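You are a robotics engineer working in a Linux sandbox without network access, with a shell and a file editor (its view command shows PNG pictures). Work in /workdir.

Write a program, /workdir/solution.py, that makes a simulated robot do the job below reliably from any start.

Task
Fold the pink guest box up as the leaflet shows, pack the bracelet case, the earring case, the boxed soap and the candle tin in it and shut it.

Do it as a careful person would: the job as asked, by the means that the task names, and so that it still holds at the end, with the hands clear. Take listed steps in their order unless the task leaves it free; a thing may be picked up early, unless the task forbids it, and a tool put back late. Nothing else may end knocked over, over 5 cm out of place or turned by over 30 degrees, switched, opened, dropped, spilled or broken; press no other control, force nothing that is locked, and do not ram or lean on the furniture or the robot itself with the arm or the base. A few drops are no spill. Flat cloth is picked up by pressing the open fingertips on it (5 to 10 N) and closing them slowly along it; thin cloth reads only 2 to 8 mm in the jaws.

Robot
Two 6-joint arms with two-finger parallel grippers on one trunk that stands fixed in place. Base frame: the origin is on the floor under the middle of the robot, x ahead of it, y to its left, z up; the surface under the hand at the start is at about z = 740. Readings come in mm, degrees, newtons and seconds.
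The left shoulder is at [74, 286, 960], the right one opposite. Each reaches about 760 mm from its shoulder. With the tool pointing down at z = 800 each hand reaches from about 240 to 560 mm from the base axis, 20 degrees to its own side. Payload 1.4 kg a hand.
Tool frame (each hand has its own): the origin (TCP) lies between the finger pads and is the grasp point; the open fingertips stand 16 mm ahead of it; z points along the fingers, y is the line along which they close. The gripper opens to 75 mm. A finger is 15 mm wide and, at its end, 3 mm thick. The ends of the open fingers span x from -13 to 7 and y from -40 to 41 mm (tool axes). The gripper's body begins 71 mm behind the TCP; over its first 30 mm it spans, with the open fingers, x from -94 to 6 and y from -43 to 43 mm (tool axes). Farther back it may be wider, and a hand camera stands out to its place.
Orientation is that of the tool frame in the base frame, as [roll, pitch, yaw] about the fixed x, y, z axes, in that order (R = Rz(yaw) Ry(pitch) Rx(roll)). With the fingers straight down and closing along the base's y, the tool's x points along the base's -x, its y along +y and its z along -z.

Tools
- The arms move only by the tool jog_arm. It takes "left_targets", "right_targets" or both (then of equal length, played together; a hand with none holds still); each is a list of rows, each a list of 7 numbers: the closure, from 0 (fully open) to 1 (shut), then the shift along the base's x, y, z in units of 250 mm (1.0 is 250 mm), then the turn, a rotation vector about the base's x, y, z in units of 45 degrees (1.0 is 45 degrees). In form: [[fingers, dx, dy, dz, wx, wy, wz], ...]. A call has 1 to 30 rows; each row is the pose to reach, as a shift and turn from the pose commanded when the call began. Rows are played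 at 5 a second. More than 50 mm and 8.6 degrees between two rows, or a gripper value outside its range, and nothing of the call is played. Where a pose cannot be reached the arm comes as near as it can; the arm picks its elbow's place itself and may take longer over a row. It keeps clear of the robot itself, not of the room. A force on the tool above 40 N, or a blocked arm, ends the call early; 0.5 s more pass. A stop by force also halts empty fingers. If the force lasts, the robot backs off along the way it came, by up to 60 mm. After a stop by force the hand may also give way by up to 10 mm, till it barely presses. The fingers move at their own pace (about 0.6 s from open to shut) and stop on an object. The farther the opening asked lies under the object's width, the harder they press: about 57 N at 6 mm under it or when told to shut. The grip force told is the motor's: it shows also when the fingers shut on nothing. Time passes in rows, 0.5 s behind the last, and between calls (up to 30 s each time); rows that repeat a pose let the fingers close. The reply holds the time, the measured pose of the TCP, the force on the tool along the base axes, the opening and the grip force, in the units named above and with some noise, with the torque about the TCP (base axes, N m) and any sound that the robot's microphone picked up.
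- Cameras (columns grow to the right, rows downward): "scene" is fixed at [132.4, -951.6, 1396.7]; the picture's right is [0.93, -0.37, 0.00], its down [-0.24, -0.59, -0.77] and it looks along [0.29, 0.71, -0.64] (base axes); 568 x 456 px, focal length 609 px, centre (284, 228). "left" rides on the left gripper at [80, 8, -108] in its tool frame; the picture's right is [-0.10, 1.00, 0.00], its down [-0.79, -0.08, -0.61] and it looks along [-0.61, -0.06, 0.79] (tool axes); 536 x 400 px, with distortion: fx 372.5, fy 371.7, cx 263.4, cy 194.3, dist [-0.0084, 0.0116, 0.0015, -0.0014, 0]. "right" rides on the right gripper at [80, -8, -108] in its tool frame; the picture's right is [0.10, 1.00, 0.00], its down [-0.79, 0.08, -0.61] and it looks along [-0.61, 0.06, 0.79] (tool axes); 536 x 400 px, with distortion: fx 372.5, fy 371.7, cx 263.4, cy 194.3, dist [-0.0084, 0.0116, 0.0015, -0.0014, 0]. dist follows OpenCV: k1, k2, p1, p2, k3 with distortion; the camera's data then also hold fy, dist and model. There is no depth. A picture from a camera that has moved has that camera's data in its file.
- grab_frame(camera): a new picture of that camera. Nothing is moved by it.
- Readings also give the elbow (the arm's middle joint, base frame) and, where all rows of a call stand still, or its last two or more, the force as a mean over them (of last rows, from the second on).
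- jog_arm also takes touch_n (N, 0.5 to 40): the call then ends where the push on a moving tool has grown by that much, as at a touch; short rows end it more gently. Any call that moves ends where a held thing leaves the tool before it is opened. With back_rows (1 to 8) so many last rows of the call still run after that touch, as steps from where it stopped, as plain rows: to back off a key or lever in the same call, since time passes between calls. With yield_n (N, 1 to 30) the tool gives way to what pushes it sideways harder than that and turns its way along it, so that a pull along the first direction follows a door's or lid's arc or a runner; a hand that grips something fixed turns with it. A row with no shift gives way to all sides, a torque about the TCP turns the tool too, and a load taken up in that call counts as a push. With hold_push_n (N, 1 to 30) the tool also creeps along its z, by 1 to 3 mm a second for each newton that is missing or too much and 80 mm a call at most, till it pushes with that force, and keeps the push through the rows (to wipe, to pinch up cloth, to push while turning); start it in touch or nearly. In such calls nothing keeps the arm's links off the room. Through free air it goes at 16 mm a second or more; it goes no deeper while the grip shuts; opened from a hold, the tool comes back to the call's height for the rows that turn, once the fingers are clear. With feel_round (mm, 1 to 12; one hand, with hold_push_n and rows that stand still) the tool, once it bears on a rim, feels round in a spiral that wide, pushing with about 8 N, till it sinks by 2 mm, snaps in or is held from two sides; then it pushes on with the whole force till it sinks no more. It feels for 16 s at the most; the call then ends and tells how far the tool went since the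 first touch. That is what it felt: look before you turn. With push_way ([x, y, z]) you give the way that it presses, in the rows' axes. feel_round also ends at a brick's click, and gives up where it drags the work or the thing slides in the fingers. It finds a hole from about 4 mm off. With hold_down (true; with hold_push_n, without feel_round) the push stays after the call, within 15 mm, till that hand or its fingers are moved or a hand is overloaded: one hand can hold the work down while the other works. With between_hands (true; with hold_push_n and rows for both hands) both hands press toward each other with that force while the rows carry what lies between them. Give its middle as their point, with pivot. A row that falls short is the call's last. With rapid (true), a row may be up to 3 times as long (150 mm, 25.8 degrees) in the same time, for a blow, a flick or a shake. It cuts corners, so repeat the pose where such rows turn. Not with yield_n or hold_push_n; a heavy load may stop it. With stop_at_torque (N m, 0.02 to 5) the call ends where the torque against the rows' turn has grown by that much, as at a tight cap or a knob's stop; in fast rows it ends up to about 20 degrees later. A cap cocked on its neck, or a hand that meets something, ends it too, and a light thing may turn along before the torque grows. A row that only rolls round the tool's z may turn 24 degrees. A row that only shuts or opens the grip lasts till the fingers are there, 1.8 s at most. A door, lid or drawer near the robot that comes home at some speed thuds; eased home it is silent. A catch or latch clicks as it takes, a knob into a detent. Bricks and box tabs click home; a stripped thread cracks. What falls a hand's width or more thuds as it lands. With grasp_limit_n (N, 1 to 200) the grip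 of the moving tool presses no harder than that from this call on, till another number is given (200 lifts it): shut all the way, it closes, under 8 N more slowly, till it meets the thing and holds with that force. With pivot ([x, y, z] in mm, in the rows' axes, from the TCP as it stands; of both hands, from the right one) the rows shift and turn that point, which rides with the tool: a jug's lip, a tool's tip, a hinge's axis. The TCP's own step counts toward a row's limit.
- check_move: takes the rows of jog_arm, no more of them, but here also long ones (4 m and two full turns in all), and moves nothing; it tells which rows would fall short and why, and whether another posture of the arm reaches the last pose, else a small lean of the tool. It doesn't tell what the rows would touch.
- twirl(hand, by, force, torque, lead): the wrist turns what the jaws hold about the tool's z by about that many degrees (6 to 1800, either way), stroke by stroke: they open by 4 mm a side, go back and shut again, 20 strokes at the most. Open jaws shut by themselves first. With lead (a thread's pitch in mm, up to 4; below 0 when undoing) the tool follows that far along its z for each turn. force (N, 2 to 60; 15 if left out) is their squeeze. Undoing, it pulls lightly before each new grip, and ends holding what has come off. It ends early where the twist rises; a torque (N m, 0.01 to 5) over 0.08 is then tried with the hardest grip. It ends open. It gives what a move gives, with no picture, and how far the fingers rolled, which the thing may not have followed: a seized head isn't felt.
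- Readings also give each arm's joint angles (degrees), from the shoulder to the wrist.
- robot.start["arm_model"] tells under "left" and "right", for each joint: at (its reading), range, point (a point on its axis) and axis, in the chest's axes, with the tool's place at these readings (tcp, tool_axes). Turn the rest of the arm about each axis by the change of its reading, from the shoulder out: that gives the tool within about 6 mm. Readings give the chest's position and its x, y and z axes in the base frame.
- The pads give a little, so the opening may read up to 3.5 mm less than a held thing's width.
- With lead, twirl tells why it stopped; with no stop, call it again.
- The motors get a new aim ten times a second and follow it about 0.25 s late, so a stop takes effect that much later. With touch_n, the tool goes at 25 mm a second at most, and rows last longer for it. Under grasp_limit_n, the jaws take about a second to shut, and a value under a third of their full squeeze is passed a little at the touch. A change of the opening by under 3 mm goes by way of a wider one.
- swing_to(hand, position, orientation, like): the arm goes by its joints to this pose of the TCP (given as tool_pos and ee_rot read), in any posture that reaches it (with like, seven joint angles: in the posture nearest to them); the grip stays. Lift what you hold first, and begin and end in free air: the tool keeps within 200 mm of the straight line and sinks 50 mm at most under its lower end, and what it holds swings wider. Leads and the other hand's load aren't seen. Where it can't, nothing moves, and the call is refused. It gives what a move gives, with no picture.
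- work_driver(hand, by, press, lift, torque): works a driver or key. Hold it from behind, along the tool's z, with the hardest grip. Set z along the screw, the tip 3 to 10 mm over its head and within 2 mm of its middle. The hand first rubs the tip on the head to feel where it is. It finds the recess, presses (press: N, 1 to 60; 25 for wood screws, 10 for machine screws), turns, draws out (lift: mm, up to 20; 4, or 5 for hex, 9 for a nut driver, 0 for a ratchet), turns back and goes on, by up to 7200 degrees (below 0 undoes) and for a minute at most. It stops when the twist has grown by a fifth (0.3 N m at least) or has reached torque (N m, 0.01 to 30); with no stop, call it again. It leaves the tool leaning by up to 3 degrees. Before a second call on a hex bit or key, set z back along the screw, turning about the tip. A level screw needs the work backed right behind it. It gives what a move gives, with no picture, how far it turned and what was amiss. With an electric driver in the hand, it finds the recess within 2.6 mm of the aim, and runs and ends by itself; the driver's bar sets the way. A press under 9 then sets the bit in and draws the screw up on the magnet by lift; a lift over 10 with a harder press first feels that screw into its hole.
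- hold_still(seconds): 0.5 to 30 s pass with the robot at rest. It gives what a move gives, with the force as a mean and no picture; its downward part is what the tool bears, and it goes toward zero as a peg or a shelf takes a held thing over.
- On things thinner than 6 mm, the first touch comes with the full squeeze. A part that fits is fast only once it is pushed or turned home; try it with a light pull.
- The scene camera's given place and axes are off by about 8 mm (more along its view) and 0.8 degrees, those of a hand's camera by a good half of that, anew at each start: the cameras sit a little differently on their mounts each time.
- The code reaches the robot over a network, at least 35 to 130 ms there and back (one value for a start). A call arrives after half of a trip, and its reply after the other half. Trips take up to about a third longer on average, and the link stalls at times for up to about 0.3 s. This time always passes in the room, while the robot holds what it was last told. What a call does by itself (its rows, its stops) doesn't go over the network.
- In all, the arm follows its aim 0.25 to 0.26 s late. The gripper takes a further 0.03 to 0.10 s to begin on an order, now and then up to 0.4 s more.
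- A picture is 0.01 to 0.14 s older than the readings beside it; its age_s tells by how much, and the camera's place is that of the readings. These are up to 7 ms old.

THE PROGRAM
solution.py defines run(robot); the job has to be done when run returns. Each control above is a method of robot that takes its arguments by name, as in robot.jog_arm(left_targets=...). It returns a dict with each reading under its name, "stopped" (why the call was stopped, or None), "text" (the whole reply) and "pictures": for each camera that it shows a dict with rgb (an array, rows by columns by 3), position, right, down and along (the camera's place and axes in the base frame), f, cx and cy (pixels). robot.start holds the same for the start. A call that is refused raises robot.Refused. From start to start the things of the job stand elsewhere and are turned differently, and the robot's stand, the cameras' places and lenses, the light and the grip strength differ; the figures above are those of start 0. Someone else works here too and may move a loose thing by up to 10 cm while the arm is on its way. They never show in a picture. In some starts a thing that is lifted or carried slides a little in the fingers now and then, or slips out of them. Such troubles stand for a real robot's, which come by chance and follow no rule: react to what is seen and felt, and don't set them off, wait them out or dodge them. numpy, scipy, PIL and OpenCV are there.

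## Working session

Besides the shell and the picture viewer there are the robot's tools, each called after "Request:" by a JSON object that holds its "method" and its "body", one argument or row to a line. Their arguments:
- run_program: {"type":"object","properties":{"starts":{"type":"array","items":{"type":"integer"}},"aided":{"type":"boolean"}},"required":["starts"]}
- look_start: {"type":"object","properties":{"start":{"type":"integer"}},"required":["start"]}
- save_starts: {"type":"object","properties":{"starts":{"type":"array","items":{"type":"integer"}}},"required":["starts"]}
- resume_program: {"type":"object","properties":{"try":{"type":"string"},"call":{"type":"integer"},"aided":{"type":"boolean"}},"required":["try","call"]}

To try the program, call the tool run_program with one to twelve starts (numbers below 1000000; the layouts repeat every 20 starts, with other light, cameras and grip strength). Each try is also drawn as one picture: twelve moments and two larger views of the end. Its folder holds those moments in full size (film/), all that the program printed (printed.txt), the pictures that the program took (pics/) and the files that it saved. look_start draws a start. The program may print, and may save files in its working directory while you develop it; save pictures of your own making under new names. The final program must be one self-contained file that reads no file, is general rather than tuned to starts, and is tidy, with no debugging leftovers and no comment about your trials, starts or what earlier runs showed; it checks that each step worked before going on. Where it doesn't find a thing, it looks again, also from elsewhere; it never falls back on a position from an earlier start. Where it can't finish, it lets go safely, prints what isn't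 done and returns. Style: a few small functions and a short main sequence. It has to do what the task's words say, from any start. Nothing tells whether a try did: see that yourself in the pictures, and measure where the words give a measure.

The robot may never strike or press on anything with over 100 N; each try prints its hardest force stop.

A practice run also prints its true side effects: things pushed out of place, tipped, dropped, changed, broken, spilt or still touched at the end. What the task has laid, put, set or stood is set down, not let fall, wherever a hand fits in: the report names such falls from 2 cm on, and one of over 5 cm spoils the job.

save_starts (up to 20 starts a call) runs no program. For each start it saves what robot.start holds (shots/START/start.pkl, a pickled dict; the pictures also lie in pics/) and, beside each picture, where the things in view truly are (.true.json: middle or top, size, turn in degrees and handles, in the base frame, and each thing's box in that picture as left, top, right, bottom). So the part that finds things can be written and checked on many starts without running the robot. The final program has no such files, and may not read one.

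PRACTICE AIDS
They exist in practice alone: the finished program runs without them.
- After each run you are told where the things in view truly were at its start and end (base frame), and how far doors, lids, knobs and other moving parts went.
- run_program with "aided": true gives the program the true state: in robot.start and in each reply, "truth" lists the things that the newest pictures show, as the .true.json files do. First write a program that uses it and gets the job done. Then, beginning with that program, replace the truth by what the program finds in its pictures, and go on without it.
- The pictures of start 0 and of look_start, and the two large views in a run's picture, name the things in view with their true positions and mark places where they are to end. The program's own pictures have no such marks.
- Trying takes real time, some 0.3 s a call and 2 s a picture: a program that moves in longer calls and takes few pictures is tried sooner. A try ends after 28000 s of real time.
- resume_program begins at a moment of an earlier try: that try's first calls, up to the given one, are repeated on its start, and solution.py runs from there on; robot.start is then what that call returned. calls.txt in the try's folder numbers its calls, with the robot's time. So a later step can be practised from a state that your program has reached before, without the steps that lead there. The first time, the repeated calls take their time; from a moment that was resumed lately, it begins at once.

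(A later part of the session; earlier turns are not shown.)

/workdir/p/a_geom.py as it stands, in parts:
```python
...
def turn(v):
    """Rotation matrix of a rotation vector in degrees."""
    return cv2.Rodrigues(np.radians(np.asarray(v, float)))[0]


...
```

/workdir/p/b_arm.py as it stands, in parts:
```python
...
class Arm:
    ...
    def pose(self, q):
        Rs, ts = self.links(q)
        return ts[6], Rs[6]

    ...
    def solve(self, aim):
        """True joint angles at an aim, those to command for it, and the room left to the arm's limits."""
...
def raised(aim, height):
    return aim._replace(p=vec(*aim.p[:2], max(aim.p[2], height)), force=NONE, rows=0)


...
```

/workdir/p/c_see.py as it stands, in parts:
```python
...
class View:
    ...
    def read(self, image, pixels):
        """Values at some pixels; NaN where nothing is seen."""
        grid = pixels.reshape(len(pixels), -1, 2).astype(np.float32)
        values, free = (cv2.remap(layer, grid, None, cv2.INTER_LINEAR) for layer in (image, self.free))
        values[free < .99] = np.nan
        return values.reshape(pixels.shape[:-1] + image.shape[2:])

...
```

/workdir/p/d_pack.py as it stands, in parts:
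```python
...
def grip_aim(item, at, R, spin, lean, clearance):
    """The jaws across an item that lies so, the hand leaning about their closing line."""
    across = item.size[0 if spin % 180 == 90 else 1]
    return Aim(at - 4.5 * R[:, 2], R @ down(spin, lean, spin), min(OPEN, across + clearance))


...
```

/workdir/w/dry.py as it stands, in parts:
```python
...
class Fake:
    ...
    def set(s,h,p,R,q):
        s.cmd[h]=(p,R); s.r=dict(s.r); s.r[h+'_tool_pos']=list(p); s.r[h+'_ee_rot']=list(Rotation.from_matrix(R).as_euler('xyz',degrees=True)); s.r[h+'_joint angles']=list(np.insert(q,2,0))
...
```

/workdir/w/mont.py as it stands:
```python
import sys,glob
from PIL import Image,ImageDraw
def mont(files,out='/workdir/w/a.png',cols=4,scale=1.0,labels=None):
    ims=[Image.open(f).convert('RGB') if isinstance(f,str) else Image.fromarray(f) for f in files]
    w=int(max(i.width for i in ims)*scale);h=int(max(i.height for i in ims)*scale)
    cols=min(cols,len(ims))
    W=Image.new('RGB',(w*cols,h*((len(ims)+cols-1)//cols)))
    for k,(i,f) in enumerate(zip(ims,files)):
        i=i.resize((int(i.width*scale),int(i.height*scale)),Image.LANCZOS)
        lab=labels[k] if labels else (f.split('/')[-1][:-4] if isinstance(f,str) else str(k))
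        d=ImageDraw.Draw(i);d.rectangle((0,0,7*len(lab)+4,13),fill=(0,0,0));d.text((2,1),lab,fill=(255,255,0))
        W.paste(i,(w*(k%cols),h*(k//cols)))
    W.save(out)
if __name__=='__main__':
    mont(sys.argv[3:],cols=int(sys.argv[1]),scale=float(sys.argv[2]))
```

```bash
cd /workdir; cat p/d_pack.py p/e_fold.py p/f_main.py
```

```text
# ---------------------------------------------------------------- moving the items

def grip_aim(item, at, R, spin, lean, clearance):
    """The jaws across an item that lies so, the hand leaning about their closing line."""
    across = item.size[0 if spin % 180 == 90 else 1]
    return Aim(at - 4.5 * R[:, 2], R @ down(spin, lean, spin), min(OPEN, across + clearance))


def carry_plans(robot, item, goals, leans):
    """Ways to pick an item up and set it down at one of the goals, given as (middle, yaw)."""
    spins = range(0, 360, 30 if item.round else 180 if item.size[0] > OPEN else 90)
    arms = [arm for arm in (robot.left, robot.right) if arm.sign * (item.at - robot.box.at)[1] < 130]
    things, plans = robot.things(but=item), []
    for lean, arm, spin in product(leans, arms, spins):
        pick = grip_aim(item, item.at, item.R, spin, lean, 24)
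        if arm.survey([pick], things)[0] > -8:
            plans += [(arm, [pick, grip_aim(item, at, turn(Z * yaw), again, lean, 7)]) for (at, yaw), again in product(goals, spins)
                      if item.size[0] == item.size[1] or (again - spin) % 180 == 0]
    return plans


def pick_up(robot, arm, item, pick):
    """Looks again from just above the item and grasps it; False if it was not there."""
    grip = item.R.T @ (pick.p - item.at), item.R.T @ pick.R
    robot.fly(arm, pick._replace(p=pick.p + 50 * Z - 14 * pick.R[:, 2], width=OPEN))
    before, TAG[0] = item.at, 'pick ' + item.name
    if not fit_item(robot, item, [take(robot, arm)]) or norm(item.at - before) > 25:
        return False
    pick = pick._replace(p=item.at + item.R @ grip[0], R=item.R @ grip[1])
    robot.move(arm, pick._replace(p=pick.p + 26 * Z))
    pick = pick._replace(p=pick.p + robot.home_in(arm))
    robot.move(arm, pick._replace(rows=4), pick._replace(rows=1))
    tell(robot, 'at', arm)
    if robot.now(arm).p[2] < pick.p[2] + 7:
        robot.shut(arm, 30)
        tell(robot, 'shut', arm)
        robot.held = min(abs(robot.width(arm) + 1.5 - item.size[:2])) < 5
    if not robot.held:
        robot.move(arm, pick._replace(rows=3), pick._replace(p=pick.p + 50 * Z))
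    return robot.held


def put_down(robot, arm, item, put, goal):
    """Carries the item, sees how it sits in the jaws and sets it down with its middle at the goal."""
    hand, held = robot.now(arm), put._replace(width=0.)
    seat, axes, item.at = hand.R.T @ (item.at - hand.p), hand.R.T @ item.R, None
    robot.fly(arm, raised(held, max(held.p[2] + 25, robot.clearance(held.p, held.p) - 10)))
    hand, TAG[0] = robot.now(arm), 'held ' + item.name
    item.at, item.R = hand.p + hand.R @ seat, hand.R @ axes
    fit_item(robot, item, [take(robot, arm)])
    slid = hand.R.T @ (item.at - hand.p)
    note('   seat', seat, slid)
    held = held._replace(p=goal - held.R @ slid)
    robot.move(arm, held._replace(p=held.p + 30 * Z))
    held = held._replace(p=held.p + robot.home_in(arm))
    robot.move(arm, held._replace(p=held.p + 8 * Z), held._replace(force=-4 * Z, rows=4))
    tell(robot, 'down', arm)
    hand, put = robot.now(arm), held._replace(width=put.width)
    item.at, item.R, robot.held = hand.p + hand.R @ slid, hand.R @ axes, False
    robot.move(arm, put._replace(rows=3), put._replace(rows=1), raised(put, 70))
    robot.move(arm, raised(put, 70)._replace(width=OPEN, rows=2))
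    TAG[0] = 'put ' + item.name
    fit_item(robot, item, [take(robot, arm)])


def shift_item(robot, item, goals, leans, least=-8):
    """Picks an item up and sets it down at one of the goals."""
    for _ in range(4):
        arm, (pick, put), _ = robot.choose(carry_plans(robot, item, goals, leans), robot.things(but=item), least=least, enough=9)
        if pick_up(robot, arm, item, pick):
            return put_down(robot, arm, item, put, put.p + 4.5 * Z)
        find_items(robot, [item])
    raise Failed(f'the {item.name} could not be grasped')


def free_places(robot, item, zone):
    """Level places for an item, clear of a zone and of the other items, the best first."""
    side, others, places = np.sign(item.at[1]), robot.things(False, item), []
    for x, y, yaw in product(range(-120, 121, 20), range(240, 500, 20), (0, 90)[:1 + (item.size[0] > item.size[1])]):
        at = vec(x, y if side > 0 else -60 - y, 0)
        outline = item.outline(16) @ turn(Z * yaw).T + at
        on_board = (abs(outline[:, :2] - (0, -22)) < (150, 435)).all(1)
        if on_board.all() or abs(outline[:, 1] + 22).min() > 448:
            room = min(distance(outline, zone) - 10, 2 * (distance(outline, others) - 25), 70)
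            if room > 0:
                level = -CARD if on_board.all() else -12
                places.append((.1 * norm(at - item.at) - room - 2 * level, at + Z * (level + item.size[2] / 2), yaw))
    return [place[1:] for place in sorted(places, key=lambda place: place[0])[:12]]


def set_aside(robot, item, zone):
    shift_item(robot, item, free_places(robot, item, zone), (0, 15, -15, 30, -30, 38, 44))


def clear(robot, zone):
    """Moves the items out of a zone, given as points."""
    for item in robot.items:
        if distance(item.rim(), zone) < 9:
            note('in the way', item.name)
            set_aside(robot, item, np.vstack([zone, robot.box.rims()]))


def pack(robot, item):
    box = robot.box
    for _ in range(4):
        goals = [(box.place(*item.place, item.size[2] / 2), box.yaw)]
        try:
            shift_item(robot, item, goals, (0, 12, 24, -12, -24), 2)
        except HeldUp:
            raise
        except Failed:
            set_aside(robot, item, box.rims())
            continue
        if norm((item.at - goals[0][0])[:2]) < 7 and item.at[2] < item.size[2] / 2 + 4:
            return
    raise Failed(f'the {item.name} is not in its place')


# ---------------------------------------------------------------- folding

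KEEPS = .58  # share of its bend that a crease keeps


def crease(box, name, along):
    """A point on a panel's crease, the level direction away from it, and the panel's length."""
    parent, at, out, outline = PANELS[name]
    R, t = box.frames()[parent]
    length = 51. if name == 'inner' else ((outline - at) @ out).max()
    return R @ (at + abs(np.cross(out, Z)) * along) + t, R @ out, length


def slope(box, name):
    return box.bend[name] + (box.bend['ridge'] + box.bend['front'] if name == 'inner' else 0)


def holds_at(box, spots):
    """Ways for a hand to press the blank down, on spots given as (x, y toward the hand's own side)."""
    def holds(arm):
        return [Aim(box.place(x, -y * arm.sign, 0), down(yaw * arm.sign, tilt, toward * arm.sign), 0., -20 * Z)
                for (x, y), tilt, toward, yaw in product(spots, (20, 32, 44), (90, 55), (0, 50, 90))]
    return holds


def press(robot, arm, hold):
    loose = hold._replace(force=NONE)
    robot.fly(arm, raised(hold, hold.p[2] + 12))
    robot.move(arm, loose._replace(rows=2), hold)


def flick_aims(box, name, along, face, top):
    """One fingertip presses inside the crease, the other squeezes the edge, and the hand tilts about the first."""
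    at, out, length = crease(box, name, along)
    upright = down(atan2(out[1], out[0]) + face)
    s, edge = -np.sign(upright[:, 1] @ out), length * cos(slope(box, name))
    inside = min(67 - edge, 20)

    def aim(z, tilt, width, force, rows):
        R = turn(np.cross(out, Z) * tilt) @ upright
        return Aim(at - out * inside + Z * z - R[:, 1] * s * width / 2, R, width, -force * Z,
                   s * (width / 2 - 6.5 * (tilt < 0)), rows)

    span = edge + inside
    return [aim(15, -2.5, OPEN, 0, 0), aim(0, -2.5, OPEN, 0, 3), aim(0, -2.5, OPEN, 18, 3), aim(0, -2.5, span, 18, 3),
            *[aim(0, tilt, span - tilt / 5, 18, 1) for tilt in (top * .27, top * .63, top)],
            aim(0, top * .7, span - 6, 18, 2), aim(0, 15, OPEN, 18, 3), aim(0, 5, OPEN, 0, 3)]


def lift_edge(robot, arms, name, alongs, top=33):
    """Bends a flat panel up until a finger can get at its edge."""
    box = robot.box
    for _ in range(8):
        if slope(box, name) > 16:
            return
        at, out, length = crease(box, name, 0)
        clear(robot, np.array([at + out * (length + d) + np.cross(out, Z) * a for d in (5, 20, 32) for a in range(-35, 36, 10)]))
        plans = [(arm, flick_aims(box, name, -along * arm.sign, face * arm.sign, top))
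                 for arm, along, face in product(arms, alongs, (90, -90))]
        arm, aims, _ = robot.choose(plans, robot.things(False))
        robot.fly(arm, aims[0], 0 if norm(arm.aim.p - aims[0].p) < 35 and arm.aim.R[:, 1] @ aims[0].R[:, 1] > .8 else None)
        robot.move(arm, *aims[1:3])
        robot.shut(arm, 13, aims[3])
        arm.aim = aims[3]
        robot.play(arm, [(q, 0.) for q, _ in robot.trace(arm, aims[3], aims[4:7])], rapid=True)
        robot.wait(1.5)
        caught, arm.aim = robot.width(arm) > 32, aims[6]._replace(width=robot.width(arm))
        tell(robot, 'held', arm)
        robot.move(arm, aims[7]._replace(width=min(OPEN, arm.aim.width + 4)), *aims[8:])
        box.bend[name] = 24. if caught else 7.
        see(robot, arm, name)
    raise Failed(f'the {name} would not come up')


def push_aim(at, out, length, angle, R, finger, deep, force, width=OPEN):
    """A fingertip, `finger` mm from the hand's middle along `out`, pushes a panel that stands at an angle."""
    along, normal = out * cos(angle) + Z * sin(angle), Z * cos(angle) - out * sin(angle)
    on_face = np.clip((angle - 70) / 40, 0, 1)
    point = (length * along - deep * Z) * (1 - on_face) + ((length - 10) * along - CARD / 2 * normal) * on_face
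    s = np.sign(R[:, 1] @ out)
    return Aim(at - Z * CARD / 2 + point - R[:, 1] * s * finger, R, width,
               force * normal - np.interp(angle, [0, 30, 70, 100], [7, 5, 2, 0]) * along, s * finger, 1)


def sweep_aims(box, name, along, face, top):
    """The pad of the outer finger pushes a raised panel over, and eases it back."""
    at, out, length = crease(box, name, along)
    R, first = down(atan2(out[1], out[0]) + face), box.bend[name]

    def aim(angle, share=1.):
        shove = np.interp(angle, [138, 155], [0, 13]) if 'side' in name else 0
        pushing = push_aim(at, out, length, angle, R, OPEN / 2, 12, 1 + angle / 26 + shove)
        return pushing._replace(force=pushing.force * share)

    start = aim(first, 0)
    return ([start._replace(p=start.p + out * 8), start, aim(first)._replace(rows=3)]
            + [aim(a) for a in (*np.arange(5, 60, 5), *np.linspace(62, top - 14, int(top / 7) - 10),
                                *np.linspace(top - 10, top, 4)) if a > first]
            + [aim(top * (1 + share) / 2, share) for share in np.linspace(1, 0, 8)])


def fold_over(robot, name, alongs, spots, top):
    """Folds a flat panel far over and holds it there, so that it springs back to upright."""
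    box, arms = robot.box, (robot.right, robot.left)
    lift_edge(robot, arms, name, alongs)
    for _ in range(4):
        if box.bend[name] > top * KEEPS - 6:
            return
        plans = [(arm, sweep_aims(box, name, -along * arm.sign, face * arm.sign, top))
                 for arm, along, face in product(arms, alongs, (90, -90))]
        arm, aims, hold = robot.choose(plans, robot.things(False), holds_at(box, spots))
        robot.fly(arm, aims[0])
        press(robot, robot.other(arm), hold)
        robot.move(arm, *aims[1:-7])
        tell(robot, 'top', arm)
        robot.wait(4)
        robot.move(arm, *aims[-7:])
        box.bend[name] = top * KEEPS
        robot.park(robot.other(arm))
        see(robot, arm, name)
    raise Failed(f'the {name} would not stay up')


def ear_aims(box, name, face, first, top):
    """The jaws pinch an ear from above, turn it far in and bring it back to square."""
    side, end = np.sign(PANELS[name][1][:2])

    def aim(angle, width=0.):
        spin = side * end * angle
        return Aim(box.place(side * 87, end * 88, 34) + turn(Z * spin) @ box.way(0, end * 42, 0),
                   down(box.yaw + face + spin), width, rows=1)

    now = box.bend[name]
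    start = aim(now + first, 45.)._replace(p=aim(now).p + box.way(side * 4, 0, 0))
    return ([start] + [aim(a) for a in np.linspace(now + first, top, int((top - now - first) / 7.4) + 2)]
            + [aim(a) for a in np.linspace(top, top * KEEPS, 10)[1:]])


def fold_ears(robot, arm, end, spots, top):
    box, other = robot.box, robot.other(arm)
    for name in (f'far {end} ear', f'near {end} ear'):
        for _ in range(4):
            if box.bend[name] > top * KEEPS - 10:
                break
            plans = [(arm, ear_aims(box, name, face, first, top)) for first, face in product(range(0, 70, 8), (90, -90))]
            try:
                _, aims, hold = robot.choose(plans, holds=None if other.aim.force.any() else holds_at(box, spots), least=9)
            except Failed:
                robot.park(other)
                _, aims, hold = robot.choose(plans, holds=holds_at(box, spots))
            if hold:
                robot.fly(arm, raised(aims[0], 90))
                press(robot, other, hold)
            robot.fly(arm, aims[0])
            robot.shut(arm, 20, aims[1]._replace(rows=4))
            robot.move(arm, *aims[2:-9])
            tell(robot, 'top', arm)
            robot.wait(3.5)
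            robot.move(arm, *aims[-9:], aims[-1]._replace(width=24.), aims[-1]._replace(width=24.))
            box.bend[name] = top * KEEPS
            see(robot, arm, name)
        else:
            raise Failed(f'the {name} would not stay in')
    robot.park(arm)
    robot.park(other)


def bring(robot, areas, least=-90, most=100):
    """Slides the box by a standing side into one of some areas (x and y ranges for the arms).

    It ends between least and most mm ahead of the middle of the board."""
    box, (B, t) = robot.box, robot.right.to_world()
    for _ in range(3):
        here, board = robot.in_base(robot.right)[:2], -t @ B[:, 0]
        ranges = [(vec(max(x0, board + least), y0), vec(min(x1, board + most), y1)) for x0, x1, y0, y1 in areas]
        if any(((low - 4 < here) & (here < high + 4)).all() for low, high in ranges):
            return
        goals = [np.clip(vec(board, here[1]), low + 2, np.maximum(low, high - 2)) for low, high in ranges if low[0] < high[0] + 8]
        shift = B[:, :2] @ (min(goals, key=lambda goal: norm((goal - (board, here[1])) * (1, 1.5))) - here) * (1, 1, 0)
        note('bring', here, shift)
        clear(robot, np.vstack([box.rims() + shift * k for k in np.linspace(.2, 1, 8)]))
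        plans = [(arm, [Aim(box.place(x, y, 28) + d, down(box.yaw + face), 36.) for d in (NONE, shift)])
                 for arm, y, (name, x), face in product((robot.right, robot.left), (-55, -20, 20),
                                                        (('far side', 88), ('near side', -88)), (90, -90)) if box.bend[name] > 60]
        arm, (start, end), _ = robot.choose(plans)
        robot.fly(arm, start)
        robot.shut(arm, 20)
        robot.move(arm, end._replace(width=0.), end._replace(width=0., rows=1), end._replace(rows=2), pace=8)
        box.at = box.at + shift
        see(robot, arm)
    raise Failed('the box could not be slid into reach')


def roll_aims(box, x, face):
    """One fingertip rolls the inner wall up and over while the other stands the front wall up; then they squeeze."""
    out, first, hinge = box.way(0, 1, 0), slope(box, 'inner'), box.place(x, 91.6, 0)
    # bend of the front wall and of the roll, tilt and opening of the hand, force on the inner and on the front wall
    stages = np.array([(0, first, 0, 0, .6, 0), (6, 36, 3, 0, 1, 0), (14, 48, 12, 0, 1.3, 0), (24, 58, 25, 0, 1.7, 0),
                       (35, 66, 38, 25, 2.5, 0), (50, 66, 44, 58, 2, 0), (68, 60, 44, 57, 1.2, 1.2),
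                       (81, 58, 44, 56, 1, 2), (82, 80, 30, 54, 2, 1), (83, 105, 8, 52, 4, 1),
                       (85, 132, 0, 42, 5, 3), (88, 160, 0, 24, 5, 5)])
    aims = []
    for k in np.arange(0, len(stages) - .9, 1 / 3):
        wall, roll, tilt, width, inner, front = (np.interp(k, range(len(stages)), column) for column in stages.T)
        roll, R = max(roll, first), down(box.yaw + face, tilt, box.yaw - 90)
        ridge = hinge + 53 * (out * cos(wall) + Z * sin(wall)) + 6.7 * (out * cos(wall + roll / 2) + Z * sin(wall + roll / 2))
        aim = push_aim(ridge, out, 52, wall + roll, R, -width / 2 - np.interp(k, [0, 8, 10], [4, 2, 0]), 10, inner, width)
        aims.append(aim._replace(force=aim.force * (.6 if k < 4 else 1) + front * (Z * cos(wall) - out * sin(wall))))
    start = aims[0]._replace(force=NONE)
    return [start._replace(p=start.p + out * 8), start, aims[0]._replace(rows=2)] + aims


def lock_front(robot, arm):
    """Squeezes the double wall at its foot and drags the tabs down into their slots."""
    box, R = robot.box, arm.aim.R
    x = (arm.aim.p - box.at) @ box.way(1, 0, 0)
    deep, grip = Aim(box.place(x, 79, 0), R, 32., -20 * Z, rows=6), Aim(box.place(x, 88, 11), R, 0., rows=4)
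    robot.move(arm, deep, deep._replace(rows=1), deep._replace(p=deep.p + Z * 11, force=NONE, rows=4))
    clicks = robot.clicks
    for _ in range(3):
        robot.shut(arm, 200, grip, grip)
        tell(robot, 'shut', arm)
        robot.shut(arm, 7, grip, grip, grip._replace(p=box.place(x, 88, 2), force=-22 * Z, rows=7))
        tell(robot, 'down', arm)
        robot.shut(arm, 7, grip._replace(p=box.place(x, 88, 4)))
        if robot.clicks >= clicks + 2:
            return True
        robot.shut(arm, 5, grip._replace(force=10 * Z))
    return False


def fold_front(robot):
    box, arm = robot.box, robot.left
    lift_edge(robot, (arm, robot.right), 'inner', (-8, 8), 42)
    plans = [(arm, roll_aims(box, x, face)) for x, face in product((-15, 10), (0, 180))]
    _, aims, hold = robot.choose(plans, robot.things(False), holds_at(box, [(-15, 55), (-15, 40), (-15, 70)]))
    robot.park(robot.right)
    robot.fly(arm, aims[0])
    press(robot, robot.right, hold)
    robot.move(arm, *aims[1:])
    tell(robot, 'rolled', arm)
    locked = lock_front(robot, arm)
    robot.move(arm, arm.aim._replace(width=OPEN, rows=4))
    box.bend.update(front=90., ridge=82., inner=98.)
    ridge = Aim(box.place(0, 86, 54), down(box.yaw - 90), 0.)
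    robot.park(robot.right)
    press(robot, arm, ridge._replace(force=-25 * Z))
    robot.move(arm, ridge._replace(rows=4))
    box.bend.update(ridge=90., inner=90.)
    see(robot, arm, 'front', 'ridge', 'inner')
    if not locked:
        raise Failed('the front wall did not lock')


def raise_aims(box, side, lean):
    """The jaws pinch a wing lightly, as a pivot, and swing the lid up until the back wall stands."""
    def aim(k, width=0.):
        R = down(box.yaw + 90, lean * (2 * k - 1), box.yaw - 90)
        return Aim(box.point('lid', side * 82.2, -255, 34, back=88 * k, lid=-6 * k) + R[:, 2] * 12, R, width)

    return [aim(0, 36.)] + [aim(k) for k in np.linspace(0, 1, 13)]


def raise_lid(robot):
    box, arm = robot.box, robot.right
    plans = [(arm, raise_aims(box, side, lean)) for lean, side in product((15, 8), (1, -1))]
    _, aims, hold = robot.choose(plans, holds=holds_at(box, [(0, 20), (0, 50)]))
    robot.fly(arm, aims[0])
    press(robot, robot.left, hold)
    robot.shut(arm, 12)
    robot.move(arm, *aims[2:-1], aims[-1]._replace(force=box.way(0, 2, 0)))
    tell(robot, 'up', arm)
    robot.wait(3.5)
    robot.move(arm, *aims[-2:6:-1], aims[7]._replace(width=30., rows=5))
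    tell(robot, 'rest', arm)
    box.bend.update(back=32., lid=0.)
    robot.park(robot.left)
    see(robot, arm, 'back', 'lid')
def lid_aim(box, slope, press=0.):
    """The closed fingertips come under the end of the lid, slide toward its hinge and push it over."""
    lid = np.interp(slope, [50, 70, 88, 102, 124, 180], [0, 8, 14, 20, 34, 90])
    reach = np.interp(slope, [62, 86, 135, 157], [150, 55, 55, 90])
    R = down(box.yaw, np.interp(slope, [86, 120], [48, 40]), box.yaw + 90)
    under = box.point('lid', 0, -318, -7, back=slope - lid, lid=lid) + R[:, 2] * 25
    on_face = box.point('lid', 0, -145 - reach, -5, back=slope - lid, lid=lid)
    share = np.clip((slope - 50) / 12, 0, 1)
    force = np.interp(slope, [45, 90, 135, 157], [0, 1.5, 3, 2]) + press
    return Aim(under + (on_face - under) * share, R, 0., box.way(0, sin(slope), cos(slope)) * force)


def shut_lid(robot):
    """The right hand pushes the lid over; the left one holds the box and then guides the flap in."""
    box, left, right = robot.box, robot.left, robot.right
    first = box.bend['back'] + box.bend['lid']

    def guide(y, z, force=NONE, lean=22):
        return Aim(box.place(0, y, z), down(box.yaw, lean, box.yaw - 90), 0., force)

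    start = lid_aim(box, first - 6)._replace(force=NONE)
    robot.park(left)
    robot.fly(right, start._replace(p=start.p - box.way(0, 45, -15)))
    press(robot, left, guide(88, 54, -14 * Z, 32))
    robot.move(right, start, *[lid_aim(box, a) for a in np.arange(first, 90, 6)])
    tell(robot, 'up', right)
    robot.move(right, *[lid_aim(box, a) for a in np.arange(92, 153, 6) if a > first], pace=7)
    tell(robot, 'over', right); snap(robot, 'left')
    robot.move(left, guide(88, 54, lean=32), guide(88, 66, lean=30), guide(77, 65, box.way(0, -3, 0)), pace=6)
    tell(robot, 'guide', left); snap(robot, 'left')
    robot.move(right, lid_aim(box, 160, 2), lid_aim(box, 166, 6), lid_aim(box, 170, 11), pace=4)
    tell(robot, 'tuck', right); snap(robot, 'left')
    robot.move(left, guide(104, 70))
    robot.move(right, lid_aim(box, 180, 12), pace=5)
    tell(robot, 'lid', right)
    robot.move(left, guide(104, 95), guide(68, 95), guide(68, 56), guide(68, 56, -14 * Z))
    tell(robot, 'shut', left)
    robot.wait(4)
    robot.move(right, lid_aim(box, 178, -2), raised(lid_aim(box, 180), 120))
    robot.move(left, guide(68, 56), guide(68, 120))
    box.bend.update(back=90., lid=90.)
    robot.park(right)
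    see(robot, left, 'back', 'lid')


# ---------------------------------------------------------------- the job

# Areas (x from, to, y from, to) for the middle of the box, within which the arms reach it well.
FRONT = [(338, 352, -130, 60), (338, 382, -90, 60), (338, 405, -45, 60), (338, 420, -10, 60)]
NEAR = [(378, *area[1:]) for area in FRONT[1:]]


def fold_sides(robot):
    near_first = robot.in_base(robot.right)[0] > 385
    for k, name in enumerate(('near side', 'far side') if near_first else ('far side', 'near side')):
        if k:
            bring(robot, FRONT if near_first else NEAR)
        fold_over(robot, name, (66, 75, 50), [(0, 82), (35, 82), (0, 110), (55, 95)], 155)


def fold_all_ears(robot):
    bring(robot, FRONT)
    fold_ears(robot, robot.right, 'back', [(0, 82), (0, 110)], 158)
    lift_edge(robot, (robot.left, robot.right), 'inner', (-8, 8), 42)
    bring(robot, FRONT)
    fold_ears(robot, robot.left, 'front', [(-15, 55), (-15, 120)], 140)


def fold_wings(robot):
    spots = [(0, -50), (0, -25), (0, 0)]
    wings = [('far wing', 336, -90, 58), ('near wing', 378, -75, 100)]
    for name, nearest, least, most in wings[::1 if robot.box.at[0] < 58 else -1]:
        bring(robot, [(nearest, 440, -140, 60)], least, most)
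        fold_over(robot, name, (0, 20, -20), spots, 160)
    fold_over(robot, 'flap', (0, 20, -20), spots, 115)


def job(robot):
    find_items(robot, robot.items)
    for step in (fold_sides, fold_all_ears, fold_front, fold_wings, raise_lid):
        step(robot)
        keep(robot, step.__name__)
    for item in robot.items:
        pack(robot, item)
    keep(robot, 'packed')
    see(robot, robot.left)
    shut_lid(robot)
    for arm in (robot.left, robot.right):
        robot.park(arm)
```

```bash
cd /workdir; cat w/dev.py w/dry.py; cat solution.py
```

```text
"""development harness: the parts in p/, with truth in place of sight"""
import os,sys,pickle,glob,traceback
sys.path.insert(0,'/workdir/w')
for f in sorted(glob.glob('/workdir/p/*.py')): exec(compile(open(f).read(),f,'exec'))
np.set_printoptions(precision=1,suppress=True,linewidth=200)
LOG=open('log.txt','a') if 'runs' in os.getcwd() else sys.stdout
def note(*a): print(*a,file=LOG,flush=True)
NAMES={'right side':'near side','left side':'far side','right front ear':'near front ear','left front ear':'far front ear','right back ear':'near back ear','left back ear':'far back ear','front wall':'front','wall top':'ridge','inner wall':'inner','back wall':'back','lid':'lid','right lid wing':'near wing','left lid wing':'far wing','lid flap':'flap'}
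AB={'near side':'Sn','far side':'Sf','near front ear':'Efn','far front ear':'Eff','near back ear':'Ebn','far back ear':'Ebf','front':'F','ridge':'T','inner':'I','back':'B','lid':'L','near wing':'Wn','far wing':'Wf','flap':'P'}
MEM={}; CALLS=[0]; TAG=['']; DRY='/tmp' in os.getcwd()
class Spy:
    def __init__(s,r): s.r=r; s.start=r.start; s.Refused=r.Refused; s.fresh=set(); s.keep(r.start)
    def keep(s,o):
        if o.get('truth'): MEM.update({t['name']:t for t in o['truth']}); s.fresh={t['name'] for t in o['truth']}
        extra=[l for l in o.get('text','').split('\n') if l and not l.startswith(('t:','left_','right_','chest','left joints','right joints'))]
        if extra and o is not s.start and not o.get('pictures'): note('   !',CALLS[0],extra)
        return o
    def __getattr__(s,k):
        def f(**kw):
            CALLS[0]+=1; return s.keep(getattr(s.r,k)(**kw))
        return f
def box_truth(M,base,fresh=None):
    B,c=base; t=M['pink guest box']; at=B.T@(vec(*t['centre'])-c); yaw=(t['yaw']-atan2(B[1,0],B[0,0]))%360-180
    return at,yaw,t['tilt'],{v:M['pink guest box '+k]['now'] for k,v in NAMES.items() if 'pink guest box '+k in (M if fresh is None else fresh)}
def item_truth(M,base,name):
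    B,c=base; t=M[name]; return B.T@(vec(*t['centre'])-c),turn(Z*(t['yaw']-atan2(B[1,0],B[0,0]))),t['tilt']
def true_box(robot): return box_truth(MEM,robot.true_base,robot.link.fresh)
SHOWN={}
def tell(robot,tag='',arm=None):
    if DRY or 'pink guest box' not in MEM: return
    at,yaw,tilt,b=true_box(robot); s=''
    if arm: n=robot.now(arm); s=f"| {arm.name[0]} {n.p} off {n.p-arm.aim.p} w {n.width:.0f}"
    new={k:v for k,v in b.items() if abs(v-SHOWN.get(k,0))>1.5}; SHOWN.update(new)
    note(CALLS[0],tag,at[:2].round(0),f'{yaw:.0f}',tilt or '',' '.join(f'{AB[k]}={v:.0f}' for k,v in new.items()),s)
def true_item(robot,it):
    if it.name not in MEM: return False
    if DRY and it.at is not None: return True
    at,R,tilt=item_truth(MEM,robot.true_base,it.name)
    if it.at is not None and it.name not in robot.link.fresh: note('   unseen',it.name); return True
    if it.at is not None:
        step=1 if it.round else 90 if it.size[0]==it.size[1] else 180; d=(heading(R)-heading(it.R)+step/2)%step-step/2; R=turn(Z*(heading(it.R)+d))
    if it.at is None or norm(at-it.at)>2.5: note('   ',it.name,(at-robot.box.at)@turn(Z*robot.box.yaw),round(heading(R)),tilt,'' if it.at is None else at-it.at)
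    it.at,it.R=at,R; return True
def fit_item(robot,it,views): return true_item(robot,it)
def spot_items(robot,views,items):
    for it in items: true_item(robot,it)
def fit_box(robot,views,names):
    if DRY: return
    at,yaw,tilt,b=true_box(robot); robot.box.at=at*[1,1,0]; robot.box.yaw=yaw; robot.box.bend.update(b); tell(robot,'see '+','.join(names))
def snap(robot,cam='scene'):
    if not DRY: robot.link.grab_frame(camera=cam)
def keep(robot,tag='end'):
    note('KEPT',tag,CALLS[0],robot.reading['t'])
    if not DRY: pickle.dump((CALLS[0],dict(MEM),robot.box.__dict__,[i.__dict__ for i in robot.items],getattr(robot,'true_base',None),[{**a.__dict__,'aim':tuple(a.aim)} for a in (robot.left,robot.right)]),open(f'state_{tag}.pkl','wb'))
def restore(link,run,tag):
    link=Spy(link)
    if 'left_tool_pos' not in link.start: link.start=link.hold_still(seconds=.5)
    robot=Robot(link)
    n,m,b,items,robot.true_base,arms=pickle.load(open(glob.glob(f'/workdir/runs/{run}*/state_{tag}.pkl')[0],'rb')); CALLS[0]=n; robot.box.__dict__.update(b)
    for k,v in m.items(): MEM.setdefault(k,v)
    for a,d in zip((robot.left,robot.right),arms): a.__dict__.update(d); a.aim=Aim(*a.aim)
    for a,d in zip(robot.items,items): a.at,a.R=d['at'],d['R']
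    return robot
def record(robot,arm,view):
    if DRY: return
    e=dict(call=CALLS[0],arm=arm.name,tag=TAG[0],p=view.p,R=view.R,q=view.q,travel=arm.travel,free=np.packbits(view.free>0),pic={k:v for k,v in view.picture.items() if k!='rgb'},png=cv2.imencode('.png',view.picture['rgb'])[1],
      truth={k:MEM[k] for k in MEM},fresh=set(robot.link.fresh),true_base=getattr(robot,'true_base',None),box=(robot.box.at.copy(),robot.box.yaw,dict(robot.box.bend)),items=[(i.at,i.R) for i in robot.items],hand=tuple(robot.now(arm)))
    pickle.dump(e,open('views.pkl','ab'))
def load(run):
    out=[]; f=open(glob.glob(f'/workdir/runs/{run}/views.pkl')[0],'rb')
    while True:
        try: out.append(pickle.load(f))
        except EOFError: return out
def view_of(e):
    v=View({**e['pic'],'rgb':cv2.imdecode(e['png'],1)},e['p'],e['R']); v.free=np.unpackbits(e['free'])[:v.free.size].reshape(v.free.shape).astype(np.float32); return v
def set_true_base(r):
    c=vec(*MEM['pink guest box']['centre']); c[2]=752; a=[]
    for n,y in [('lid',-144.7),('lid flap',-318),('front wall',91.6),('inner wall',151.3),('wall top',144.6)]:
        if 'pink guest box '+n in MEM: a.append((y,MEM['pink guest box '+n]['pivot'][0]-c[0]))
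    a=np.array(a); yaw=np.degrees(-(a[:,0]@a[:,1])/(a[:,0]@a[:,0])); r.true_base=turn(Z*yaw),c; note('TRUE base',c,round(yaw,1))
def begin(link):
    r=Robot(Spy(link)); TAG[0]='find'; find_blank(r)
    if MEM: set_true_base(r)
    TAG[0]='cal'
    for arm in (r.left,r.right): r.park(arm)
    for arm in (r.left,r.right): calibrate(r,arm); r.park(arm)
    keep(r,'calibrated'); return r
"""kinematic dry run: python3 w/dry.py START..."""
import sys,os,time; os.makedirs('/tmp/dry',exist_ok=True); os.chdir('/tmp/dry'); sys.path.insert(0,'/workdir/w')
from dev import *
import dev,lay,kin
class Fake:
    class Refused(Exception): pass
    def __init__(s,n):
        s.start=pickle.load(open(f'/workdir/shots/{n}/start.pkl','rb')); s.start['truth']=list(lay.truth(n).values())
        s.r={**s.start,'text':'','stopped':None,'t':0}; s.cmd={h:kin.pose(s.r,h) for h in kin.SIGN}; s.bot=None
    def set(s,h,p,R,q):
        s.cmd[h]=(p,R); s.r=dict(s.r); s.r[h+'_tool_pos']=list(p); s.r[h+'_ee_rot']=list(Rotation.from_matrix(R).as_euler('xyz',degrees=True)); s.r[h+'_joint angles']=list(np.insert(q,2,0))
    def swing_to(s,hand,position,orientation,like): s.set(hand,vec(*position),Rotation.from_euler('xyz',orientation,degrees=True).as_matrix(),np.delete(like,2)); return s.r
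    def jog_arm(s,left_targets=None,right_targets=None,rapid=False,**kw):
        for h,rows in (('left',left_targets),('right',right_targets)):
            if not rows: continue
            p0,R0=s.cmd[h]; arm=getattr(s.bot,h); other=s.bot.other(arm); worst=np.full(4,999.); things=s.bot.things(); fn=[f.name for f in traceback.extract_stack() if '/p/' in f.filename]
            for i,w in enumerate(rows):
                p=p0+np.array(w[1:4])*250; R=turn(np.array(w[4:])*45)@R0; q,e=arm.angles(p,R); e=min(e,(q-LOWEST).min(),(HIGHEST-q).min())
                b=np.array([[arm.balls(q,75*(1-w[0]))]*2]); tp,tR=arm.tool(q)
                hg=hand_gap(Aim(tp+tR@TIP,tR,75*(1-w[0])),things) if 'fly' in fn and 2<i<len(rows)-3 else 99
                worst=np.minimum(worst,[e,arm.room(b),arm_gap(b,s.bot.lying(other)),hg]) if 'fly' in fn else np.minimum(worst,[e,99,arm_gap(b,s.bot.lying(other)),99])
            if worst[0]<-1 or worst[1:3].min()<-3 or worst[3]<-1: print('TIGHT',fn[1:-1],h,worst.round(0))
            s.set(h,p,R,q); s.r[h+'_width']=max(75*(1-w[0]),s.item if w[0]==1 and ('pick_up' in fn or 'put_down' in fn) else 0); s.r['t']+=len(rows)/5+.6; s.r['text']='click click' if 'lock_front' in fn else ''
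        return s.r
    def hold_still(s,seconds): s.r['t']+=seconds; return {**s.r,'left_width':45,'right_width':45}
def take(robot,arm): robot.link.r.r['t']+=2
dev.take=take
pu=dev.pick_up
def pick_up(robot,arm,item,pick):
    robot.link.r.item=item.size[1]; print('  pick',item.name,arm.name,item.at,round(heading(pick.R@down())),round(np.degrees(np.arccos(-pick.R[2,2]))),pick.width); return pu(robot,arm,item,pick)
dev.pick_up=pick_up
dev.note=lambda *a: a[0][:3] in('   ','KEP') or print(' ',*a,[f.name for f in traceback.extract_stack() if '/p/' in f.filename][1:-1] if a[0]=='room' else '')
for n in map(int,sys.argv[1:]):
    MEM.clear(); f=Fake(n); r=Robot(Spy(f)); f.bot=r; t=MEM['pink guest box']; c=vec(*t['centre'][:2],752); r.true_base=turn(Z*(t['yaw']%360-180)),c; print('START',n,c[:2]); t0=time.time()
    for a in (r.left,r.right): a.base=r.true_base; a.errors=np.zeros(24); r.settle(a); r.swing(a,r.rest(a))
    try: job(r); print('  ok',round(f.r['t']),round(time.time()-t0))
    except Failed as e: print('  FAILED',e,[f.name for f in traceback.extract_tb(e.__traceback__)])
import sys; sys.path.insert(0,'/workdir/w')
from dev import *
def look(r,arm,target,yaws,dist,tag):
    plans=[(arm,[viewpoint(arm,target,y,t,y if k else -90*arm.sign,d)]) for d in dist for t,k in ((0,0),(15,1),(30,1),(-15,1),(15,0)) for y in yaws]
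    try: _,(a,),_=r.choose(plans)
    except Failed: note('no view',tag); return
    r.fly(arm,a,0); TAG[0]=tag; take(r,arm)
def run(link):
    r=begin(link); L,R=r.left,r.right
    for tg,yaw in (((-80,300),0),((90,300),0),((0,330),50),((0,330),-50)):
        look(r,L,vec(*tg,0),(yaw,yaw-20,yaw+20),(350,320,290),'survey')
    for tg,yaw in (((40,-440),0),((40,-440),-45)):
        look(r,R,vec(*tg,0),(yaw,yaw-20,yaw+20),(350,320,290),'survey')
    true_items(r)
    for it in r.items:
        if it.at is None: continue
        arm=R if it.round else L
        plans=[(arm,[grip_aim(it,it.at,heading(it.R),spin,lean,40)]) for lean in (0,15,-15,30,-30) for spin in (0,180)]
        try: _,(a,),_=r.choose(plans)
        except Failed: note('no grip',it.name); continue
        for h in (110,55):
            r.fly(arm,a._replace(p=a.p+Z*h),0 if h<100 else 110); TAG[0]=f'{it.name} {h}'; take(r,arm)
    note('end',r.reading['t'])
```

```bash
cd /workdir; nproc; free -g; python3 w/dry.py 17; ls runs | tail -8; cat w/last.sh; cat w/show.py
```

```text
2
               total        used        free      shared  buff/cache   available
Mem:               3           0           3           0           0           3
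Swap:              0           0           0
START 17 [348. -28.]
  bring [348. -28.] [32.  0.  0.] 
  pick bracelet case left [130. 368.   8.] 69 0 64.0
  pick earring case left [-70. 465.   1.] 86 24 70.0
TIGHT ['pack', 'shift_item', 'put_down', 'move'] left [ 47.  99. -14.  99.]
TIGHT ['pack', 'shift_item', 'put_down', 'home_in', 'move'] left [57. 99. -5. 99.]
TIGHT ['pack', 'shift_item', 'put_down', 'move'] left [ 52.  99. -14.  99.]
TIGHT ['pack', 'shift_item', 'put_down', 'move'] left [ 52.  99. -14.  99.]
  room left -2.79 ['pack', 'shift_item']
  room right -6.37 ['pack', 'set_aside', 'shift_item']
TIGHT ['pack', 'set_aside', 'shift_item', 'choose', 'fly'] left [ 15. 116.  -7.  63.]
  pick earring case right [-12.26 -37.24  -1.46] 90 3 70.0
  pick earring case right [-120.03 -377.99    7.25] 0 12 70.0
  pick boxed soap left [-138.  208.    8.] -30 12 75.0
  pick candle tin right [  18. -529.    1.] 57 0 75.0
TIGHT ['shut_lid', 'fly'] right [  1.  93. 124.  -3.]
  ok 714 23
039_start17
040_start17
041_start17
042_start17
043_start17
044_start0
044_start11
044_start2
#!/bin/bash
# last.sh [cols scale [nth]] : log and montage of the newest run
cd /workdir; r=$(ls -d runs/* | sort -V | tail -1); echo $r; cat $r/log.txt | tail -${TAILN:-70}; grep -A30 Traceback $r/printed.txt | tail -8
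f=$(ls $r/pics/*.png | grep -v '/000_' | tail -${3:-16}); [ -n "$f" ] && python3 w/mont.py ${1:-4} ${2:-0.7} $f; date +%T
"""show.py RUN[,RUN] TAGREGEX [cols scale max]"""
import sys,re; sys.path.insert(0,'/workdir/w')
from dev import *
from mont import mont
ims=[];labs=[]
for run in sys.argv[1].split(','):
    for k,e in enumerate(load(run)):
        if re.search(sys.argv[2],e['tag']): ims.append(cv2.imdecode(e['png'],1)); labs.append(f"{run[4:]} {k} {e['arm'][0]} {e['tag']}")
a=sys.argv[3:]+[5,.7,25][len(sys.argv)-3:]
mont(ims[:int(a[2])],cols=int(a[0]),scale=float(a[1]),labels=labs)
```

```bash
cd /workdir; python3 - <<'E'
import re
s=open('p/d_pack.py').read()
s=s.replace("""            plans += [(arm, [pick, grip_aim(item, at, turn(Z * yaw), again, lean, 7)]) for (at, yaw), again in product(goals, spins)
                      if item.size[0] == item.size[1] or (again - spin) % 180 == 0]
""","""            puts = [grip_aim(item, at, turn(Z * yaw), again, lean, 7) for (at, yaw), again in product(goals, spins)
                    if item.size[0] == item.size[1] or (again - spin) % 180 == 0]
            plans += [(arm, [pick, raised(put, 80), put]) for put in puts]
""")
s=s.replace("arm, (pick, put), _ =","arm, (pick, _, put), _ =")
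s=s.replace("""    arms = [arm for arm in (robot.left, robot.right) if arm.sign * (item.at - robot.box.at)[1] < 130]
    things, plans = robot.things(but=item), []
    for lean, arm, spin in product(leans, arms, spins):""","""    arm, things, plans = robot.right if item.round else robot.left, robot.things(but=item), []
    for lean, spin in product(leans, spins):""")
s=s.replace("""    side, others, places = np.sign(item.at[1]), robot.things(False, item), []""","""    others, places = robot.things(False, item), []""")
s=s.replace("y if side > 0 else -60 - y","-60 - y if item.round else y")
open('p/d_pack.py','w').write(s)
s=open('w/dry.py').read()
s=s.replace("s.set(h,p,R,q); s.r[h+'_width']","q2=arm.solve(arm.aim._replace(force=NONE))[1] if arm.aim.force.any() else q; s.set(h,*arm.pose(q2),q2); s.cmd[h]=(p,R); s.r[h+'_width']")
open('w/dry.py','w').write(s)
E
(OMP_NUM_THREADS=1 python3 w/dry.py 0 1 2 3 4 5 6 7 8 9 > /tmp/d1.txt 2>&1 &) ; OMP_NUM_THREADS=1 python3 w/dry.py 10 11 12 13 14 15 16 17 18 19 > /tmp/d2.txt 2>&1; sleep 20; cat /tmp/d1.txt /tmp/d2.txt | cut -c1-150 | head -230
```

```text
START 0 [ 433. -181.]
  bring [ 433. -181.] [-83.91  51.54   0.  ] 
  in the way earring case 
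  pick earring case left [-53.43 253.11  10.  ] 20 0 70.0
TIGHT ['fold_all_ears', 'fold_ears', 'fly'] left [ -1. 138. -60.  78.]
TIGHT ['fold_all_ears', 'fold_ears', 'press', 'fly'] right [ 10.  71. -61.  30.]
  bring [ 350. -128.] [82.99  1.45  0.  ] 
TIGHT ['raise_lid', 'park', 'fly'] left [ 8. -4. 85. 22.]
  room None -inf ['pack', 'shift_item']
  pick bracelet case left [-101.67  381.28    8.  ] -39 0 64.0
  room None -inf ['pack', 'shift_item']
  pick bracelet case left [-100.39  339.11    8.26] 90 0 64.0
  room None -inf ['pack', 'shift_item']
  pick bracelet case left [-100.26  339.39    8.26] 90 0 64.0
  room None -inf ['pack', 'shift_item']
  pick bracelet case left [-100.24  339.45    8.26] 90 0 64.0
  FAILED the bracelet case is not in its place ['<module>', 'job', 'pack']
START 1 [ 348. -128.]
  bring [ 348. -128.] [32. 40.  0.] 
  room None -inf ['fold_all_ears', 'lift_edge']
  FAILED the hands have no room ['<module>', 'job', 'fold_all_ears', 'lift_edge', 'choose']
START 2 [458.  10.]
  bring [458.  10.] [-39.7   -4.87   0.  ] 
  room left 8.14 ['fold_sides', 'fold_over', 'lift_edge']
TIGHT ['raise_lid', 'park', 'fly'] left [ 13. -10. 107.   5.]
  pick bracelet case left [  9.01 320.49   8.  ] 61 0 64.0
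  pick earring case left [-102.97  387.34    7.  ] -22 12 70.0
  room None -inf ['pack', 'shift_item']
  room left 4.08 ['pack', 'set_aside', 'shift_item']
  pick boxed soap left [238.91 236.88  -1.  ] 5 44 75.0
  pick boxed soap left [120.54 240.     8.64] 0 24 75.0
  pick candle tin right [  30.62 -520.15    6.  ] -69 24 75.0
  ok 687 27
START 3 [ 298. -178.]
  room right -6.75 ['fold_sides', 'fold_over']
  bring [ 298. -178.] [82. 90.  0.] 
  in the way earring case 
  pick earring case left [-40. 255.  10.] -49 0 70.0
  in the way boxed soap 
  pick boxed soap left [183. 238.   4.] 24 0 66.0
  room None -inf ['fold_all_ears', 'lift_edge']
  FAILED the hands have no room ['<module>', 'job', 'fold_all_ears', 'lift_edge', 'choose']
START 4 [ 282. -139.]
  room left 2.12 ['fold_sides', 'fold_over']
  bring [ 282. -139.] [98. 51.  0.] 
  in the way boxed soap 
  pick boxed soap left [ 84. 245.   8.] -152 15 66.0
  room None -inf ['fold_all_ears', 'lift_edge']
  FAILED the hands have no room ['<module>', 'job', 'fold_all_ears', 'lift_edge', 'choose']
START 5 [ 435. -194.]
  bring [ 435. -194.] [-83.84  67.47   0.  ] 
TIGHT ['fold_all_ears', 'fold_ears', 'fly'] left [  3. 138. -57.  81.]
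TIGHT ['fold_all_ears', 'fold_ears', 'press', 'fly'] right [ 11.  75. -63.  30.]
  bring [ 350. -128.] [84.99 -1.48  0.  ] 
TIGHT ['raise_lid', 'park', 'fly'] left [ 8. -4. 85. 22.]
  room None -inf ['pack', 'shift_item']
  pick bracelet case left [  8.19 411.92   8.  ] -33 0 64.0
  room None -inf ['pack', 'shift_item']
  pick bracelet case left [  0.27 340.61   8.33] -90 0 64.0
  room None -inf ['pack', 'shift_item']
  pick bracelet case left [ -0.3  339.32   8.33] 90 0 64.0
  room None -inf ['pack', 'shift_item']
  pick bracelet case left [ -0.37 339.14   8.33] 90 0 64.0
  FAILED the bracelet case is not in its place ['<module>', 'job', 'pack']
START 6 [448. -28.]
  bring [448. -28.] [-30.34  19.47   0.  ] 
  in the way earring case 
  pick earring case left [-140.59  204.58   10.  ] -85 0 70.0
  in the way candle tin 
  pick candle tin right [ -26.96 -403.53   10.  ] -19 0 75.0
TIGHT ['raise_lid', 'park', 'fly'] left [ 13. -10. 108.   5.]
  pick bracelet case left [ 87.42 377.58   8.  ] 2 12 64.0
  pick earring case left [-119.98  319.16   10.26] -90 12 70.0
  pick boxed soap left [-49.97 399.19   8.  ] 29 12 75.0
  pick candle tin right [ 120.03 -420.07   10.42] 90 0 75.0
TIGHT ['shut_lid', 'fly'] right [  1. 117. 136.  -6.]
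  ok 713 30
START 7 [ 437. -130.]
  bring [ 437. -130.] [-56.26  42.99   0.  ] 
  room None -inf ['fold_all_ears', 'lift_edge']
  FAILED the hands have no room ['<module>', 'job', 'fold_all_ears', 'lift_edge', 'choose']
START 8 [346. -79.]
  bring [346. -79.] [33.99 -0.59  0.  ] 
  room None -inf ['fold_all_ears', 'lift_edge']
  FAILED the hands have no room ['<module>', 'job', 'fold_all_ears', 'lift_edge', 'choose']
START 9 [448. -28.]
  bring [448. -28.] [-30.  20.   0.] 
TIGHT ['raise_lid', 'park', 'fly'] left [ 13.  -9. 108.   5.]
  pick bracelet case left [108. 416.   8.] -10 12 64.0
  pick earring case left [ 33. 274.  10.] 18 12 70.0
  pick boxed soap left [179. 314.   3.] -8 24 75.0
  pick candle tin right [ -49. -428.   10.] -11 24 75.0
TIGHT ['shut_lid', 'fly'] right [  0. 117. 204.  -2.]
  ok 662 24
START 10 [439.   9.]
  bring [439.   9.] [-20.99  -0.73   0.  ] 
  in the way boxed soap 
  pick boxed soap left [ 39.35 248.52   8.  ] -23 0 66.0
TIGHT ['raise_lid', 'park', 'fly'] left [ 13.  -9. 108.   5.]
  room None -inf ['pack', 'shift_item']
  room None -inf ['pack', 'set_aside', 'shift_item']
  FAILED the hands have no room ['<module>', 'job', 'pack', 'set_aside', 'shift_item', 'choose']
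START 11 [ 290. -166.]
  room right -11.65 ['fold_sides', 'fold_over']
  FAILED the hands have no room ['<module>', 'job', 'fold_sides', 'fold_over', 'choose']
START 12 [493. -57.]
  bring [493. -57.] [-90.23  12.43   0.  ] 
  in the way earring case 
  pick earring case left [-26.59 262.58  10.  ] -118 0 70.0
  bring [403. -43.] [34.99  0.61  0.  ] 
  pick bracelet case left [-120.11  348.96    8.  ] -3 12 64.0
  pick earring case left [ 59.83 298.9   10.42] 90 12 70.0
TIGHT ['pack', 'shift_item', 'put_down', 'fly'] left [ -4. 110.  63.  50.]
  pick boxed soap left [ 71.43 434.31   5.  ] -24 12 75.0
  pick candle tin right [ 119.44 -367.97   10.  ] 3 24 75.0
TIGHT ['shut_lid', 'fly'] right [  1. 117. 203.  -9.]
  ok 704 27
START 13 [398. -78.]
  bring [398. -78.] [-18.   0.   0.] 
  in the way bracelet case 
  pick bracelet case left [-23. 290.   8.] 105 0 64.0
  room None -inf ['fold_all_ears', 'lift_edge']
  FAILED the hands have no room ['<module>', 'job', 'fold_all_ears', 'lift_edge', 'choose']
START 14 [447. -57.]
  bring [447. -57.] [-43.75  14.77   0.  ] 
  pick bracelet case left [-67.22 389.23   8.  ] 57 12 64.0
  pick earring case left [-143.74  245.55   10.  ] 17 12 70.0
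  pick boxed soap left [161.91 337.23   7.  ] -36 24 75.0
  pick candle tin right [ 120.21 -447.17   10.  ] -73 24 75.0
TIGHT ['shut_lid', 'fly'] right [  0. 117. 201.  -7.]
  ok 655 22
START 15 [493.  45.]
  bring [493.  45.] [-74.99  -1.31   0.  ] 
TIGHT ['fold_all_ears', 'fold_ears', 'fly'] right [ -3. 170.  75.  68.]
TIGHT ['raise_lid', 'park', 'fly'] left [ 14.  -6. 108.   5.]
  pick bracelet case left [ 39.66 420.76   8.  ] 107 0 64.0
  pick earring case left [-119.36  305.96   10.  ] -32 12 70.0
  room None -inf ['pack', 'shift_item']
  pick boxed soap left [183.87 238.25   4.  ] 31 38 75.0
  pick boxed soap left [120.58 239.92   8.61] 0 24 75.0
  pick candle tin right [ 131.56 -431.77   10.  ] 12 24 75.0
  ok 690 28
START 16 [448.  21.]
  bring [448.  21.] [-30.     0.52   0.  ] 
TIGHT ['raise_lid', 'park', 'fly'] left [ 13.  -7. 108.   5.]
  pick bracelet case left [-37.59 367.71   8.  ] 32 0 64.0
  pick earring case left [-162.48  202.87    8.  ] -77 12 70.0
  pick boxed soap left [137.36 305.65   8.  ] 113 12 75.0
TIGHT ['pack', 'shift_item', 'pick_up', 'fly'] left [-6. 73. 65. 38.]
  pick boxed soap left [137.36 305.65   8.  ] 113 0 75.0
  pick boxed soap left [100.05 298.94   8.41] 90 12 75.0
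  pick candle tin right [ -17.72 -499.77    1.  ] -137 0 75.0
TIGHT ['shut_lid', 'fly'] right [  1. 117. 140.  -6.]
  ok 694 29
START 17 [348. -28.]
  bring [348. -28.] [32.  0.  0.] 
  pick bracelet case left [130. 368.   8.] 69 0 64.0
  pick earring case left [-70. 465.   1.] 86 12 70.0
  pick boxed soap left [-138.  208.    8.] -30 0 75.0
  pick candle tin right [  18. -529.    1.] 57 0 75.0
TIGHT ['shut_lid', 'fly'] right [  1.  93. 124.  -3.]
  ok 662 27
START 18 [444. -57.]
  bring [444. -57.] [-41.46  12.56   0.  ] 
  pick bracelet case left [  8.1  312.47   8.  ] 50 12 64.0
  pick earring case left [120.83 293.4   10.  ] -103 12 70.0
TIGHT ['pack', 'shift_item', 'pick_up', 'fly'] left [ -4.  94. 122.  30.]
  pick boxed soap left [ -8.6  446.97   4.  ] 62 0 75.0
  pick candle tin right [  66.52 -558.02    1.  ] 83 0 75.0
TIGHT ['shut_lid', 'fly'] right [  0. 117. 128.  -5.]
  ok 663 22
START 19 [498. -78.]
  bring [498. -78.] [-90.  35.   0.] 
  in the way boxed soap 
  pick boxed soap left [-105.  268.    8.] -125 0 75.0
  bring [408. -43.] [30.  0.  0.] 
  pick bracelet case left [130. 374.   8.] 0 24 64.0
  room None -inf ['pack', 'shift_item']
  pick earring case left [142. 203.  10.] 3 30 70.0
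  pick earring case left [120.42 239.88  10.52] 0 24 70.0
  pick boxed soap left [-100.07  339.27    8.3 ] 90 0 75.0
  pick candle tin right [  13. -432.   10.] -143 0 75.0
TIGHT ['shut_lid', 'fly'] right [ -2. 117. 136. -12.]
  ok 740 29
```

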